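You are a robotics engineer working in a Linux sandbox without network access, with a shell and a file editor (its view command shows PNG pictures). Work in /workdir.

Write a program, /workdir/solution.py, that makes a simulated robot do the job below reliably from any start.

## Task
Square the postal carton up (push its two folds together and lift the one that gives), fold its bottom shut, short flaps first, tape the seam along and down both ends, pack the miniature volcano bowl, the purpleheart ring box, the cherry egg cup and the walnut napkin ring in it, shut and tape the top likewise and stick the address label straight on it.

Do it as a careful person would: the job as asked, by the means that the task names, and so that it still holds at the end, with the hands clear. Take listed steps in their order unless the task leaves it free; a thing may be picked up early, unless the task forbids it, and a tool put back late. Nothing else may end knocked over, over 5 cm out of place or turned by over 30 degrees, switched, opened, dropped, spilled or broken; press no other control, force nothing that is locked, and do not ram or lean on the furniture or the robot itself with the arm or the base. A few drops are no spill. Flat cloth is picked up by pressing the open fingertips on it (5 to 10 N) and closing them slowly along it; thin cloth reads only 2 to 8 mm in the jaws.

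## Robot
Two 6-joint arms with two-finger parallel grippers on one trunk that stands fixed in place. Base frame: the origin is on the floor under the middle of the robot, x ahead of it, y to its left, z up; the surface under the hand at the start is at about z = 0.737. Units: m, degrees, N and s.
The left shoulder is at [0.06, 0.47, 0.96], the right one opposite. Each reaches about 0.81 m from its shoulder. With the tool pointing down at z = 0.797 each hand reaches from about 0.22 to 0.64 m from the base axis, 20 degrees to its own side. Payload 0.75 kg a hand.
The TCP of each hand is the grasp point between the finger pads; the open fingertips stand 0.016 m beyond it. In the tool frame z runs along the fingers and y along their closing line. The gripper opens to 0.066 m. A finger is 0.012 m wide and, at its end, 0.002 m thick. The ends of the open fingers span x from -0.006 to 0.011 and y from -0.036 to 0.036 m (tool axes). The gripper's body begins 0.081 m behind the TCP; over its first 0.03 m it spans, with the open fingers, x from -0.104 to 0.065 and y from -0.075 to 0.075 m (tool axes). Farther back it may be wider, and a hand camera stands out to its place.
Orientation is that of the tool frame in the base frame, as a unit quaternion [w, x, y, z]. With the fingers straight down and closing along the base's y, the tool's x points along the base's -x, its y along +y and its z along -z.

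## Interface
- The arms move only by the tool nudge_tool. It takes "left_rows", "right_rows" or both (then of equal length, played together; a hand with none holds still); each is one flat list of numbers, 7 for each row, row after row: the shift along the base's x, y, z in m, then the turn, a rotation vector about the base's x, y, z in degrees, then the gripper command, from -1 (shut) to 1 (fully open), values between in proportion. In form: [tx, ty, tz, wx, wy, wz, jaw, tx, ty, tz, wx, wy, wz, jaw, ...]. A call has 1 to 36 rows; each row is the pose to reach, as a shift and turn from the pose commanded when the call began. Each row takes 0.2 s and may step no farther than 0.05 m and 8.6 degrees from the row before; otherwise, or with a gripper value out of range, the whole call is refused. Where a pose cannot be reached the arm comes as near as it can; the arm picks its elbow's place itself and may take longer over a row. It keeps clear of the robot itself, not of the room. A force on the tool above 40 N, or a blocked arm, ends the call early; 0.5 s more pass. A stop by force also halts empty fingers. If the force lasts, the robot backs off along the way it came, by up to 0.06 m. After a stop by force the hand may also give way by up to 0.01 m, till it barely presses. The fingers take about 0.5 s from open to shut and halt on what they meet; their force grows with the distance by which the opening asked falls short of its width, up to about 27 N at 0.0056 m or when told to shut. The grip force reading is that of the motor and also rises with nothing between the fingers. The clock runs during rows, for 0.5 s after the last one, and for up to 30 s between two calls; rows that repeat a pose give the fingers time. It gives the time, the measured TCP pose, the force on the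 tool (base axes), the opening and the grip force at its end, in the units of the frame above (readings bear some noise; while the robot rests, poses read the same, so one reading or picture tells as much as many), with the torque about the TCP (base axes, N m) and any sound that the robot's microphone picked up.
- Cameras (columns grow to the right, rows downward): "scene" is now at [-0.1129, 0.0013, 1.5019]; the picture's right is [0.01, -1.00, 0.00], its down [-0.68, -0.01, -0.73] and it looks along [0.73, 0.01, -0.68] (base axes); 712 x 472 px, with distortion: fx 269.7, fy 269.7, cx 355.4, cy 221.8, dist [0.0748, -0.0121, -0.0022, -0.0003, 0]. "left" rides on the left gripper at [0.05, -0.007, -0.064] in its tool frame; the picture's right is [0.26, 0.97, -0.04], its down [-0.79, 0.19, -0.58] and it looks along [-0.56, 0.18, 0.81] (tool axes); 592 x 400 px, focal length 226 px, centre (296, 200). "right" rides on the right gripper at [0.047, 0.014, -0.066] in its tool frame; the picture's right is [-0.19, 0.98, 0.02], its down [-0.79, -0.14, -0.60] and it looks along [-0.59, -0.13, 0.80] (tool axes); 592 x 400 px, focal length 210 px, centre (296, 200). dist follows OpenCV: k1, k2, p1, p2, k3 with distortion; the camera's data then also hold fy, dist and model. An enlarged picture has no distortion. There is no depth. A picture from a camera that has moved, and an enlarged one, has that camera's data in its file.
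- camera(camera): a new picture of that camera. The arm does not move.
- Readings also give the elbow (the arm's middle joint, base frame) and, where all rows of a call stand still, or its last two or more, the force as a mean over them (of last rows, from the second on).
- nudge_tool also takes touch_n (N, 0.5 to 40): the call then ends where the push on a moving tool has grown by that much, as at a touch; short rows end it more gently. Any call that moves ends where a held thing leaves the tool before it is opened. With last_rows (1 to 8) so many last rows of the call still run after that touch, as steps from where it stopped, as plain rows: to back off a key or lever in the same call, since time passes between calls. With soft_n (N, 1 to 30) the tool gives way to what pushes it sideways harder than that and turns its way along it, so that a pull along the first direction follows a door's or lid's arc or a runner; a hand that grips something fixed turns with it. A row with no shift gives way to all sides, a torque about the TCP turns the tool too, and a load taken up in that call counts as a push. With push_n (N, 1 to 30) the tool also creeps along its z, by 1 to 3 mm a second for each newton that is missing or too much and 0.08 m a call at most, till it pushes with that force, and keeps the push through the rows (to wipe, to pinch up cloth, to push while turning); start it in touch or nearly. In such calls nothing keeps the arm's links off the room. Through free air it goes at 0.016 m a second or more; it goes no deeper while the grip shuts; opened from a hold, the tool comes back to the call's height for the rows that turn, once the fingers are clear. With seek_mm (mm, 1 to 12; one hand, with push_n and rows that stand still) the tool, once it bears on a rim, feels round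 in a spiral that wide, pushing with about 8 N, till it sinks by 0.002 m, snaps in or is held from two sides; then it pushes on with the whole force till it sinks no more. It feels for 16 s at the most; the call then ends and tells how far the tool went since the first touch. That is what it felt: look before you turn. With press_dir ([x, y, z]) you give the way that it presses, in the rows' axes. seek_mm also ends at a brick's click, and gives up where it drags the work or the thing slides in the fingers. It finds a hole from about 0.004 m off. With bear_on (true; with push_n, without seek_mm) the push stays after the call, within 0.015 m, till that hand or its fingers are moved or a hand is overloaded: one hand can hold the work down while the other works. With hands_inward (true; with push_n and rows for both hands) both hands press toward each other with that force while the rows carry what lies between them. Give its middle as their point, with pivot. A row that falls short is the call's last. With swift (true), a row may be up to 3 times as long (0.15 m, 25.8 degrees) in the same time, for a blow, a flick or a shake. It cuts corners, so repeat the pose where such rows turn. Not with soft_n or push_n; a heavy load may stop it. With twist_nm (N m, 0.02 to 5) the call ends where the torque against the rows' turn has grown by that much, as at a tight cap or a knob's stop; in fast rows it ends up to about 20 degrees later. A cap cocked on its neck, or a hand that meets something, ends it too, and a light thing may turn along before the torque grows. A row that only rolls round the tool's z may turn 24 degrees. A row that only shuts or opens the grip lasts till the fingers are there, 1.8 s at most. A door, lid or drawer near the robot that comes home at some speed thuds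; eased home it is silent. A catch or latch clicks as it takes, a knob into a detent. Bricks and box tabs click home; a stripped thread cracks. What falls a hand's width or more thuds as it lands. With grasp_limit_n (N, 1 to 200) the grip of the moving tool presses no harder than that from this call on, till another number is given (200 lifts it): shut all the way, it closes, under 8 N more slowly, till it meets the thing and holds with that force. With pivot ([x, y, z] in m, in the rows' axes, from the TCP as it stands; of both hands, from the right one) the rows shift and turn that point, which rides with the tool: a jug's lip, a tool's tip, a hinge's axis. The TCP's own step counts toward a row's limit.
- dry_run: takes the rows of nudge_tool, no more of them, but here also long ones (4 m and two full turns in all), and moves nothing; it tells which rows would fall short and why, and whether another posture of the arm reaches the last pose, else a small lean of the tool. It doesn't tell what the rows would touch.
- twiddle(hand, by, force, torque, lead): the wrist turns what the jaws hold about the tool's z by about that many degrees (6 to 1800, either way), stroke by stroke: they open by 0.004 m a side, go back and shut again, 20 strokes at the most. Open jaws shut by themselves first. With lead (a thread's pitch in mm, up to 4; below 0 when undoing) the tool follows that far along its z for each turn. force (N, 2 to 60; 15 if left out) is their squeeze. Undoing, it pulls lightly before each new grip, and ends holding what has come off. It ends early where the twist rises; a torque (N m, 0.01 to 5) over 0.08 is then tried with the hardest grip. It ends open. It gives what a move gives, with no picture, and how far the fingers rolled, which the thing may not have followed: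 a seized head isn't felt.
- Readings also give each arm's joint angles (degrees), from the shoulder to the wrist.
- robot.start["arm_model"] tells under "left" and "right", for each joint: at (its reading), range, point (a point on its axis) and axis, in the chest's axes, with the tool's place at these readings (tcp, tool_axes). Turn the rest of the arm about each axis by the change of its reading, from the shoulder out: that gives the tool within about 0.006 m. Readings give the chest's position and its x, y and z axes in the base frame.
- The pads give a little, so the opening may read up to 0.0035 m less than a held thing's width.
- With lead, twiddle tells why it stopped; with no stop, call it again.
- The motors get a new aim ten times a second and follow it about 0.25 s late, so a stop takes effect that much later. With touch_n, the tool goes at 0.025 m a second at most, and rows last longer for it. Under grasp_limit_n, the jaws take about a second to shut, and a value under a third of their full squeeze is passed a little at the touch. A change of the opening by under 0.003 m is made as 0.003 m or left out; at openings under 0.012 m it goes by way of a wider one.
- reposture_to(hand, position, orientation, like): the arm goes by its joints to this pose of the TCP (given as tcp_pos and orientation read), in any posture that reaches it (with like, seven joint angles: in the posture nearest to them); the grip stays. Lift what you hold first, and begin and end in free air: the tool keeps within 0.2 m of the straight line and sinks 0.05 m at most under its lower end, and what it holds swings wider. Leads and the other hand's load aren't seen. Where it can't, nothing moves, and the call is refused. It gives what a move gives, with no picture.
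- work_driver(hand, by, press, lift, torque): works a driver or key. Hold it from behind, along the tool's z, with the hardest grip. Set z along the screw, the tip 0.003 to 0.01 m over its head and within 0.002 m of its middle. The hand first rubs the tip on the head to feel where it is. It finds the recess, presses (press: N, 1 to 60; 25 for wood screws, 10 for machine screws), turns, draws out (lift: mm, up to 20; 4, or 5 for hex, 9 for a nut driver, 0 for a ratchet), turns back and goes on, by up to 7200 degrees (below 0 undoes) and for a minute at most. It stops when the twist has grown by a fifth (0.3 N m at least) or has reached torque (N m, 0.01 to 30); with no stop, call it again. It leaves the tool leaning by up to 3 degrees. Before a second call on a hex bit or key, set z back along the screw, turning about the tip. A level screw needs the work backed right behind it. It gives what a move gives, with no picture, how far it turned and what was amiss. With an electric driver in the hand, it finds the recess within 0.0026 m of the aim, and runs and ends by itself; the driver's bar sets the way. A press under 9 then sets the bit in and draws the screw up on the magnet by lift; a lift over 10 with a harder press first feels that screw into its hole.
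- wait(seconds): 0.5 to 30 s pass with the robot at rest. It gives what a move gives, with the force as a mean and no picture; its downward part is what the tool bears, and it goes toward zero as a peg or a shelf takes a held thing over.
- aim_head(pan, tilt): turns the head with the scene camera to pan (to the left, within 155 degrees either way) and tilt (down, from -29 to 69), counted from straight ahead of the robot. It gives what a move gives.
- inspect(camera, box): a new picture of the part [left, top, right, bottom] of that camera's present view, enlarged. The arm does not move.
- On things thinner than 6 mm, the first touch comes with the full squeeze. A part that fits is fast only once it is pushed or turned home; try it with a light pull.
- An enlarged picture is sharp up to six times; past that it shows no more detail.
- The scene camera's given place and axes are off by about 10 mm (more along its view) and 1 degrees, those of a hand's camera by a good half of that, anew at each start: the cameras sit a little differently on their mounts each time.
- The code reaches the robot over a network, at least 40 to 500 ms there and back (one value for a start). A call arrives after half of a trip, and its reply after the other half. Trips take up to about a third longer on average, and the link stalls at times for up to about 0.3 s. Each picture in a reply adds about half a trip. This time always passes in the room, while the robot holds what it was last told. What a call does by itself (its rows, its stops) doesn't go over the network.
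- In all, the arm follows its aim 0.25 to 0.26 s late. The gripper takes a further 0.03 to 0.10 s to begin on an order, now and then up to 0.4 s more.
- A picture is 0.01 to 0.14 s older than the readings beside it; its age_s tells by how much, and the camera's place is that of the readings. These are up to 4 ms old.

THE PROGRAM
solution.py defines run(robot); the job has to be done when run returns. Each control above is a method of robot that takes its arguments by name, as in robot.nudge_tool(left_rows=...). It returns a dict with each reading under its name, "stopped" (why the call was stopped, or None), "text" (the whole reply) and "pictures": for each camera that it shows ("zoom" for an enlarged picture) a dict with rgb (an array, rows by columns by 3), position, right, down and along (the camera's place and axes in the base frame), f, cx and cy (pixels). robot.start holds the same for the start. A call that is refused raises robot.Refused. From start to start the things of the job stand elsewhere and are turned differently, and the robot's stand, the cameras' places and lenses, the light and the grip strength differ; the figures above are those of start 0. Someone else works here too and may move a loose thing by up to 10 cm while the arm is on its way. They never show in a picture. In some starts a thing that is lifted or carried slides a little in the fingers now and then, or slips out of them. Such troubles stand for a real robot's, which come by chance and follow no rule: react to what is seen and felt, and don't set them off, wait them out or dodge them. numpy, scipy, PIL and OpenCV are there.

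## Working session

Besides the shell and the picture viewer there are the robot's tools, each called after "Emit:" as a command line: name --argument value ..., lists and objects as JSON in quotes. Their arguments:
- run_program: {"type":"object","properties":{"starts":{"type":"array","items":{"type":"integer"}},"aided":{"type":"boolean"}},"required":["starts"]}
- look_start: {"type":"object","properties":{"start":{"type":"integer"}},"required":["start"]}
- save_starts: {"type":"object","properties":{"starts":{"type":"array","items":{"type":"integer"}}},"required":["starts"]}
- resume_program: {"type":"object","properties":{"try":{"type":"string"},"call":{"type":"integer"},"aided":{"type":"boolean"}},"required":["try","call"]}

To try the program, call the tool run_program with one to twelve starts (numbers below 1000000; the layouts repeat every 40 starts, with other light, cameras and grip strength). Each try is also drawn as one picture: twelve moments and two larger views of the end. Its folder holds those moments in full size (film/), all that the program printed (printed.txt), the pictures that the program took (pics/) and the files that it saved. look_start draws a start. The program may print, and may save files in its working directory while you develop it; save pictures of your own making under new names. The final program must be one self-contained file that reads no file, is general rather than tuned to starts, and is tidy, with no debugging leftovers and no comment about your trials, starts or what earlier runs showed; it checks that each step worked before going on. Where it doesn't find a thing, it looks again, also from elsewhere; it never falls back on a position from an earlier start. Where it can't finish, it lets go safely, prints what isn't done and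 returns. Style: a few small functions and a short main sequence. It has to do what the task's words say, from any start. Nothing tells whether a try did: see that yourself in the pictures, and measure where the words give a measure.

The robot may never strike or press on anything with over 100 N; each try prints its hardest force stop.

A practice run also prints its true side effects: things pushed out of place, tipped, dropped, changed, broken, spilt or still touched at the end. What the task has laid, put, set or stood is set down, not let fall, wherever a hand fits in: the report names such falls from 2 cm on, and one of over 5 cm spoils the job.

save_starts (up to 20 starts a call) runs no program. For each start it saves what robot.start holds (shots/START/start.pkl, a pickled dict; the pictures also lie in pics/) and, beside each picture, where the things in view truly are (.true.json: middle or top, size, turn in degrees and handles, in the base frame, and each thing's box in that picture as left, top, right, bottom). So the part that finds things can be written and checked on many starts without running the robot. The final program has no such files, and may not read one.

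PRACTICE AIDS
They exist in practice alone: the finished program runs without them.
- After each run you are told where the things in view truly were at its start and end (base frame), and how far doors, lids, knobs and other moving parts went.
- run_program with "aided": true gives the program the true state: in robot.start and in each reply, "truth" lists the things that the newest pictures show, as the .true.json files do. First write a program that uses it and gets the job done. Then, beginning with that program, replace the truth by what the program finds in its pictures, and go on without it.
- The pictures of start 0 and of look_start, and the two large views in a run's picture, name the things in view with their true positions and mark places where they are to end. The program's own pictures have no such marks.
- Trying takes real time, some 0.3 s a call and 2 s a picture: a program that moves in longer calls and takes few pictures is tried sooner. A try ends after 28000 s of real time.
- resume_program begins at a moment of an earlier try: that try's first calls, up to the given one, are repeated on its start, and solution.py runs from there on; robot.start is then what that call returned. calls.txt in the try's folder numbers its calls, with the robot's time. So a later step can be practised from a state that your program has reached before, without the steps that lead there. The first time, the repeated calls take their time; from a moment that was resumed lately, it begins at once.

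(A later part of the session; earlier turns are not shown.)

View /workdir/pics/m.png

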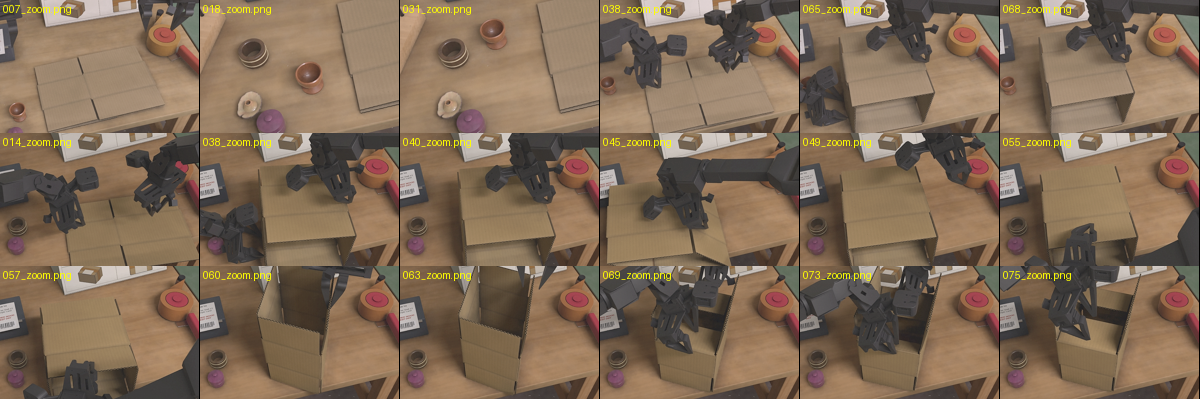

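```bash
cd /workdir/dev && cat dev0.py gun0.py long0.py mk.sh mk4.sh all.sh res.py; grep -n "def on_walls" -A14 steps_old.py; cat mock.py
```

```text
import json, pickle, builtins, traceback
_calls = open('calls.pkl', 'wb'); _log = open('log.txt', 'w')
np.set_printoptions(precision=4, suppress=True, linewidth=200)
def print(*a, **k): builtins.print(*a, file=_log, flush=True)
def V(*a): return np.array(a, float)
def fmt(v): return ' '.join(f'{x:.0f}' for x in v)
import io
STATE = None; _states = open('states.pkl', 'wb')
class _Pk(pickle.Pickler):
    def persistent_id(self, o):
        return o.__name__ if isinstance(o, type) and globals().get(o.__name__) is o else None
class _Un(pickle.Unpickler):
    def persistent_load(self, k): return globals()[k]
_Rig = Rig
class Rig(_Rig):
    verbose = True
    def __init__(self, robot):
        self.truth = {}; self.n = 0
        super().__init__(robot)
        self.note(robot.start)
        pickle.dump({k: v for k, v in robot.start.items() if k != 'pictures'}, open('start.pkl', 'wb'))
        for a in (self.left, self.right):
            j = SHUT if robot.start[a.side + '_grip_force'] > 8 else a.gap / .033 - 1
            a.goal = a.goal._replace(jaw=min(j, 1)); a.sent = a.sent._replace(jaw=min(j, 1))
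        if STATE: self.__dict__.update(_Un(io.BytesIO(STATE)).load()); self.note(robot.start)
    def dump(self):
        b = io.BytesIO(); _Pk(b).dump({k: v for k, v in self.__dict__.items() if k not in ('robot', 'cam', 'verbose')})
        pickle.dump((self.n, b.getvalue()), _states); _states.flush()
    def note(self, r):
        tr = r.get("truth")
        if tr:
            for t in (tr['things'] if isinstance(tr, dict) else tr):
                t['n'] = self.n
                self.truth[t['name'].replace('postal carton ', '').replace('red tape', 'tape')] = t
    def call(self, name, **kw):
        self.dump(); self.n += 1
        r = super().call(name, **kw); self.note(r)
        pickle.dump((name, kw, {k: v for k, v in r.items() if k != 'pictures'}), _calls); _calls.flush()
        self.dump()
        if name not in ('inspect', 'camera'):
            extra = [l[:190] for l in r['text'].split('\n') if l and not l.startswith(('left_', 'right_', 'left joints', 'right joints', 'chest', 'head', 'clock', 'stops so far'))]
            if extra: print('  !', self.n, extra)
        return r
    def play(self, poses, free, options):
        for a in poses:
            q = a.q; worst = 99; sing = 99
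            for P in poses[a]:
                q2 = joints(a.side, P.p, P.R, q); worst = min(worst, margin(q2)); q = q if q2 is None else q2; sing = min(sing, abs(q[5]))
            if worst < 1 or sing < 10: print('  !! limit', self.n + 1, a.side, round(worst), 'sing', round(sing), fmt(q))
        ok = super().play(poses, free, options)
        self.dump()
        if self.verbose:
            for a in poses: self.say(a)
        return ok
    def say(self, a):
        print(f"[{self.n}] {a.side[0]} tip {fmt(a.tip*1000)} err {fmt((a.p-a.goal.p)*1000)} rot {fmt(rotvec(a.R@a.goal.R.T))} F {fmt(a.force)} gap {a.gap*1000:.1f} q {fmt(a.q[[0,1,3,4,5,6]])}")
    def show(self, *keys):
        for k, t in self.truth.items():
            if t['n'] == self.n and any(s in k for s in keys):
                print('  T', self.n, k, {a: b for a, b in t.items() if a not in ('name', 'box', 'n')})
def _project(cam, P):
    d = np.asarray(P, float) - cam['position']
    x, y, z = d @ cam['right'], d @ cam['down'], d @ cam['along']
    x, y = x / z, y / z
    if 'dist' in cam:
        k1, k2, p1, p2, k3 = cam['dist']; r2 = x * x + y * y; s = 1 + k1 * r2 + k2 * r2 * r2 + k3 * r2 ** 3
        x, y = x * s + 2 * p1 * x * y + p2 * (r2 + 2 * x * x), y * s + p1 * (r2 + 2 * y * y) + 2 * p2 * x * y
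    return np.stack([cam['cx'] + cam['f'] * x, cam['cy'] + cam.get('fy', cam['f']) * y], -1)
def zoom(g, P, half):
    if not hasattr(g, 'cam'): g.cam = g.call('camera', camera='scene')['pictures']['scene']
    c = _project(g.cam, P); h = half * g.cam['f'] / ((P - g.cam['position']) @ g.cam['along'])
    return g.call('inspect', camera='scene', box=[int(c[0] - 1.5 * h), int(c[1] - h), int(c[0] + 1.5 * h), int(c[1] + h)])['pictures']['zoom']
def tell(g, keys=('postal carton', 'wall', 'flap')):
    out = []
    for k, t in g.truth.items():
        if t['n'] == g.n and any(s in k for s in keys):
            out.append(''.join(w[0] for w in k.split()) + f":{t['now']:.0f}" if 'now' in t else f"{k} {t.get('centre')} yaw {t.get('yaw')} tilt {t.get('tilt')}")
    print('  T', g.n, ' '.join(sorted(out)))
def snap(g, P=None, half=0.2, keys=('postal carton', 'wall', 'flap')):
    zoom(g, V(.45, -.13, .83) if P is None else P, half); tell(g, keys)
def dirv(deg): return V(np.cos(np.radians(deg)), np.sin(np.radians(deg)), 0)
def lean(toward, deg): return -Z * np.cos(np.radians(deg)) + toward * np.sin(np.radians(deg))
def frame(g):
    t = g.truth['postal carton']; u = dirv(t['yaw']); return V(*t['centre'][:2], g.T), u, np.cross(Z, u)
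def flat_axes(toward, deg, cam):
    side = np.cross(Z, toward); return tool_axes(lean(toward, deg), side * np.sign(side @ cam))
def gun_true(g, guess):
    from scipy.optimize import least_squares
    t = g.truth['tape gun']; c = V(*t['centre']); h = V(*t['handles'][0]) - c
    def res(w):
        R = Rot.from_rotvec(w).as_matrix() @ guess
        return np.r_[(R @ V(-.093, -.018, 0) - h) / .0006, (np.degrees(np.arccos(np.clip(R[2, 2], -1, 1))) - t['tilt']) / .4, (np.abs(R[2]) @ V(.307, .125, .058) - np.diff(t['foot_top_z'])) / .001, np.cross(R[:,1],g.right.R[:,1]) * 40]
    return c, Rot.from_rotvec(min((least_squares(res, g.right.R[:,1]*k + 1e-3) for k in (-.7,0,.7)),key=lambda r:r.cost).x).as_matrix() @ guess
ROLLER=V(.141,-.05,0)
def gun_axes(d,phi):
    x=-Z*np.cos(np.radians(phi))+d*np.sin(np.radians(phi)); z=np.cross(Z,d)
    return np.column_stack([x,np.cross(z,x),z])
def measure(g,update=True):
    a=g.right
    if g.truth.get('tape gun',dict(n=0))['n']!=g.n: zoom(g,a.p,.12)
    if g.truth.get('tape gun',dict(n=0))['n']!=g.n: print('no gun'); return
    c,G=gun_true(g,a.R@g.G); o=a.R.T@(c+G@ROLLER-a.p); Gt=a.R.T@G
    if update: g.G=Gt; g.o=o
    B=np.column_stack([g.d,np.cross(Z,g.d),Z]); x=B.T@G[:,0]; z=B.T@G[:,2]
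    print('  roller(box)',fmt(B.T@(c+G@ROLLER-g.m)*1000),'phi',fmt([np.degrees(np.arctan2(x[0],-x[2]))]),'skew,roll',fmt(np.degrees(z[[0,2]])),'in tool',fmt(o*1000),fmt(rotvec(Gt@np.diag([1,-1,-1.]))))
def gun(g,s,h,phi,Fs=0,Fz=0,l=0):
    R=gun_axes(g.d,phi)@g.G.T; return Pose(g.m+s*g.d+h*Z+l*np.cross(Z,g.d)-R@g.o,R,None,Fs*g.d+(Fz+4.4)*Z)
def run(robot):
    g = Rig(robot); T=g.T
    def rd(): g.call('camera',camera='scene'); tell(g,('flap','left wall','postal'))
    H=[hinge(g,'front'),hinge(g,'back')]; u=unit(hinge(g,'left')[1])
    def P(a,r,t=.004,F=0):
        return [tip_at(onflap(h,a,r,t),tool_axes(-Z+s*u*.8+h[1]*l,c),SHUT,F*unit(onflap(h,a,r,0)-onflap(h,a,r,1))) for h,s,l,c in zip(H,(1,-1),(.3,0),(-X,-X))]
    both(g,[P(0,.058,F=1),P(15,.058,F=6),P(45,.062,F=7)],step=.006); rd()
    both(g,[P(70,.06,F=6),P(90,.055,F=6)],step=.006); g.call('wait',seconds=8); snap(g,S0)
    both(g,[P(70,.055),P(30,.08)],step=.015); snap(g,S0)
    g.move(right=Pose(g.right.p+.15*u+.03*Z))
    m=(hinge(g,'front')[0]+hinge(g,'back')[0])/2; u=unit(hinge(g,'left')[1])
    R=tool_axes(lean(u,35),u)
    g.swing(tip_at(m-.06*u+.08*Z,tool_axes(lean(u,35),-u),OPEN))
    g.move(tip_at(m-.06*u+.004*Z,g.left.goal.R,OPEN,-11*Z),step=.008); snap(g,S0)
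#!/bin/bash
cd /workdir/dev; cat "$@" > ../solution.py; python3 -m py_compile ../solution.py
#!/bin/bash
# usage: mk4.sh file starts...
cd /workdir/dev; ./mk.sh core.py plan.py dev0.py true.py steps.py $1; shift
for s in "$@"; do echo == $s; python3 mock.py $s | grep -v done | head -${N:-4}; grep -E "${G:-place|aside}|Error|Failed" /tmp/log.txt | sed -e 's/array//g' -e 's/Tube//g' -e 's/, angle=2[.0]*//g'; done
#!/bin/bash
# usage: all.sh [width] [count per start] [grep for log] [tail] [cols]
cd /workdir; r=$(ls runs | sort -V | tail -1 | cut -d_ -f1); fs=""
[ "$r" == "$(cat /tmp/lastrun 2>/dev/null)" -a -z "$AGAIN" ] && quiet=1; echo $r > /tmp/lastrun
for d in $(ls -d runs/${r}_* | sort -V); do echo "== $d"; [ -z "$quiet" ] && { grep -E "${3:-.}" $d/log.txt | grep -vE "missing \[\]|Traceback|File|\^\^\^" | sed -E -e 's/array|np.float64|postal carton|; the commanded pose.*//g' -e 's/([0-9]\.[0-9]{4})[0-9]+/\1/g' -e "s/['\[]//g" -e 's/  +/ /g' | tr '\n' '@' | sed -e 's/\]@ T / T/g' | tr '@' '\n' | cut -c1-200; tail -4 $d/printed.txt | cut -c1-200; }; fs="$fs $(ls $d/pics/*zoom.png | sort -V | tail -${4:-${2:-4}} | head -${2:-4})"; done
dev/mont.py ${5:-${2:-4}} ${1:-300} $fs
#!/usr/bin/env python3
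import sys,pickle,glob
d=glob.glob(f'/workdir/runs/{sys.argv[1]}*')[0]; f=open(d+'/states.pkl','rb'); S={}
while True:
    try: n,b=pickle.load(f); S[n]=b
    except EOFError: break
n=int(sys.argv[2]) if len(sys.argv)>2 else max(S)
open('/workdir/dev/st.py','w').write(f'\nSTATE={S[n]!r}\n'); print(d,n)
167:def on_walls(centre, M, half, leans, force=0.0, out=0.0, cameras=(1, 1)):
168-    """Open fingers on two opposite walls; M holds the squeeze's way, the fingers' line and what is across both."""
169-    return [tip_at(centre - s * (half + out) * M[:, 0], turn(M[:, 1], s * lean) @ tool_axes(s * M[:, 0], camera * M[:, 2]), OPEN, s * force * M[:, 0])
170-            for s, lean, camera in zip((1, -1), leans, cameras)]
171-
172-
173-def stand_up(g, centre, yaw, to):
174-    """Take the lying carton by its upper near flap and stand it with that end up, its centre at a point."""
175-    u, v, _ = axes(heading(yaw)).T
176-    point = centre - (WALL / 2 + 0.025) * v + (SHORT + BOARD) / 2 * Z
177-    grip, near = tip_at(point, tool_axes(v, u), SHUT), tip_at(point - 0.065 * v, tool_axes(slope(v, -25), u), OPEN)
178-    way = [moved(grip, turn(Z, t * t * (SEAM - 180 - yaw)) @ turn(u, -90 * min(1, 1.5 * t)), centre, centre + t * (to - centre))
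179-           for t in np.linspace(0, 1, 10)]
180-    rise = np.interp(range(10), (0, 2), (0.03, 0.1)) + np.linspace(0, centre[2] - to[2], 10)
181-    g.swing(right=above(near, 0.07))
import sys,os,pickle,json,glob,numpy as np
os.chdir('/tmp'); S={}; exec(open('/workdir/solution.py').read(),S)
s=sys.argv[1]
class Refused(Exception): pass
class Mock:
    Refused=Refused
    def __init__(m):
        if len(sys.argv)>2:
            f=open(f'/workdir/runs/{s}/calls.pkl','rb'); tr={}; last={}
            for i in range(int(sys.argv[2])):
                try: r=pickle.load(f)[2]
                except EOFError: break
                last.update(r); t=r.get('truth') or []
                for x in (t['things'] if isinstance(t,dict) else t): tr[x['name']]=x
            m.start=dict(last,pictures=pickle.load(open('/workdir/shots/0/start.pkl','rb'))['pictures'],truth=list(tr.values()))
        else:
            m.start=pickle.load(open(f'/workdir/shots/{s}/start.pkl','rb'))
            m.start['truth']=[t for f in glob.glob(f'/workdir/shots/{s}/pics/*.true.json') for t in json.load(open(f))['things']]
            if os.path.exists(f'/workdir/runs/007_start{s}/data.pkl'): m.start['truth']+=list(pickle.load(open(f'/workdir/runs/007_start{s}/data.pkl','rb'))['truth'].values())
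            for f in glob.glob(f'/workdir/runs/*_start{s}/truth.pkl'): m.start['truth']+=list(pickle.load(open(f,'rb')).values())
        m.r=dict(m.start,text='',stopped=None); m.r['pictures']=dict(m.r['pictures'],zoom=m.r['pictures']['scene'])
    def nudge_tool(m,**k):
        L=sys._getframe(3).f_locals
        for a,P in L['rows'].items():
            q=a.q
            for x,_ in P[:L['count']]:
                q2=S['joints'](a.side,x.p,x.R,q); q=q if q2 is None else q2
            m.r.update({a.side+'_tcp_pos':x.p,a.side+'_orientation':np.roll(S['Rot'].from_matrix(x.R).as_quat(),1),a.side+'_joint angles':q,a.side+'_finger_gap':max(.004,(x.jaw+1)*.033)})
        return dict(m.r)
    def __getattr__(m,n): return lambda **k: dict(m.r)
S['run'](Mock()); os.system("grep '!!' log.txt | cut -c1-150 | head -20; echo mock done")
```

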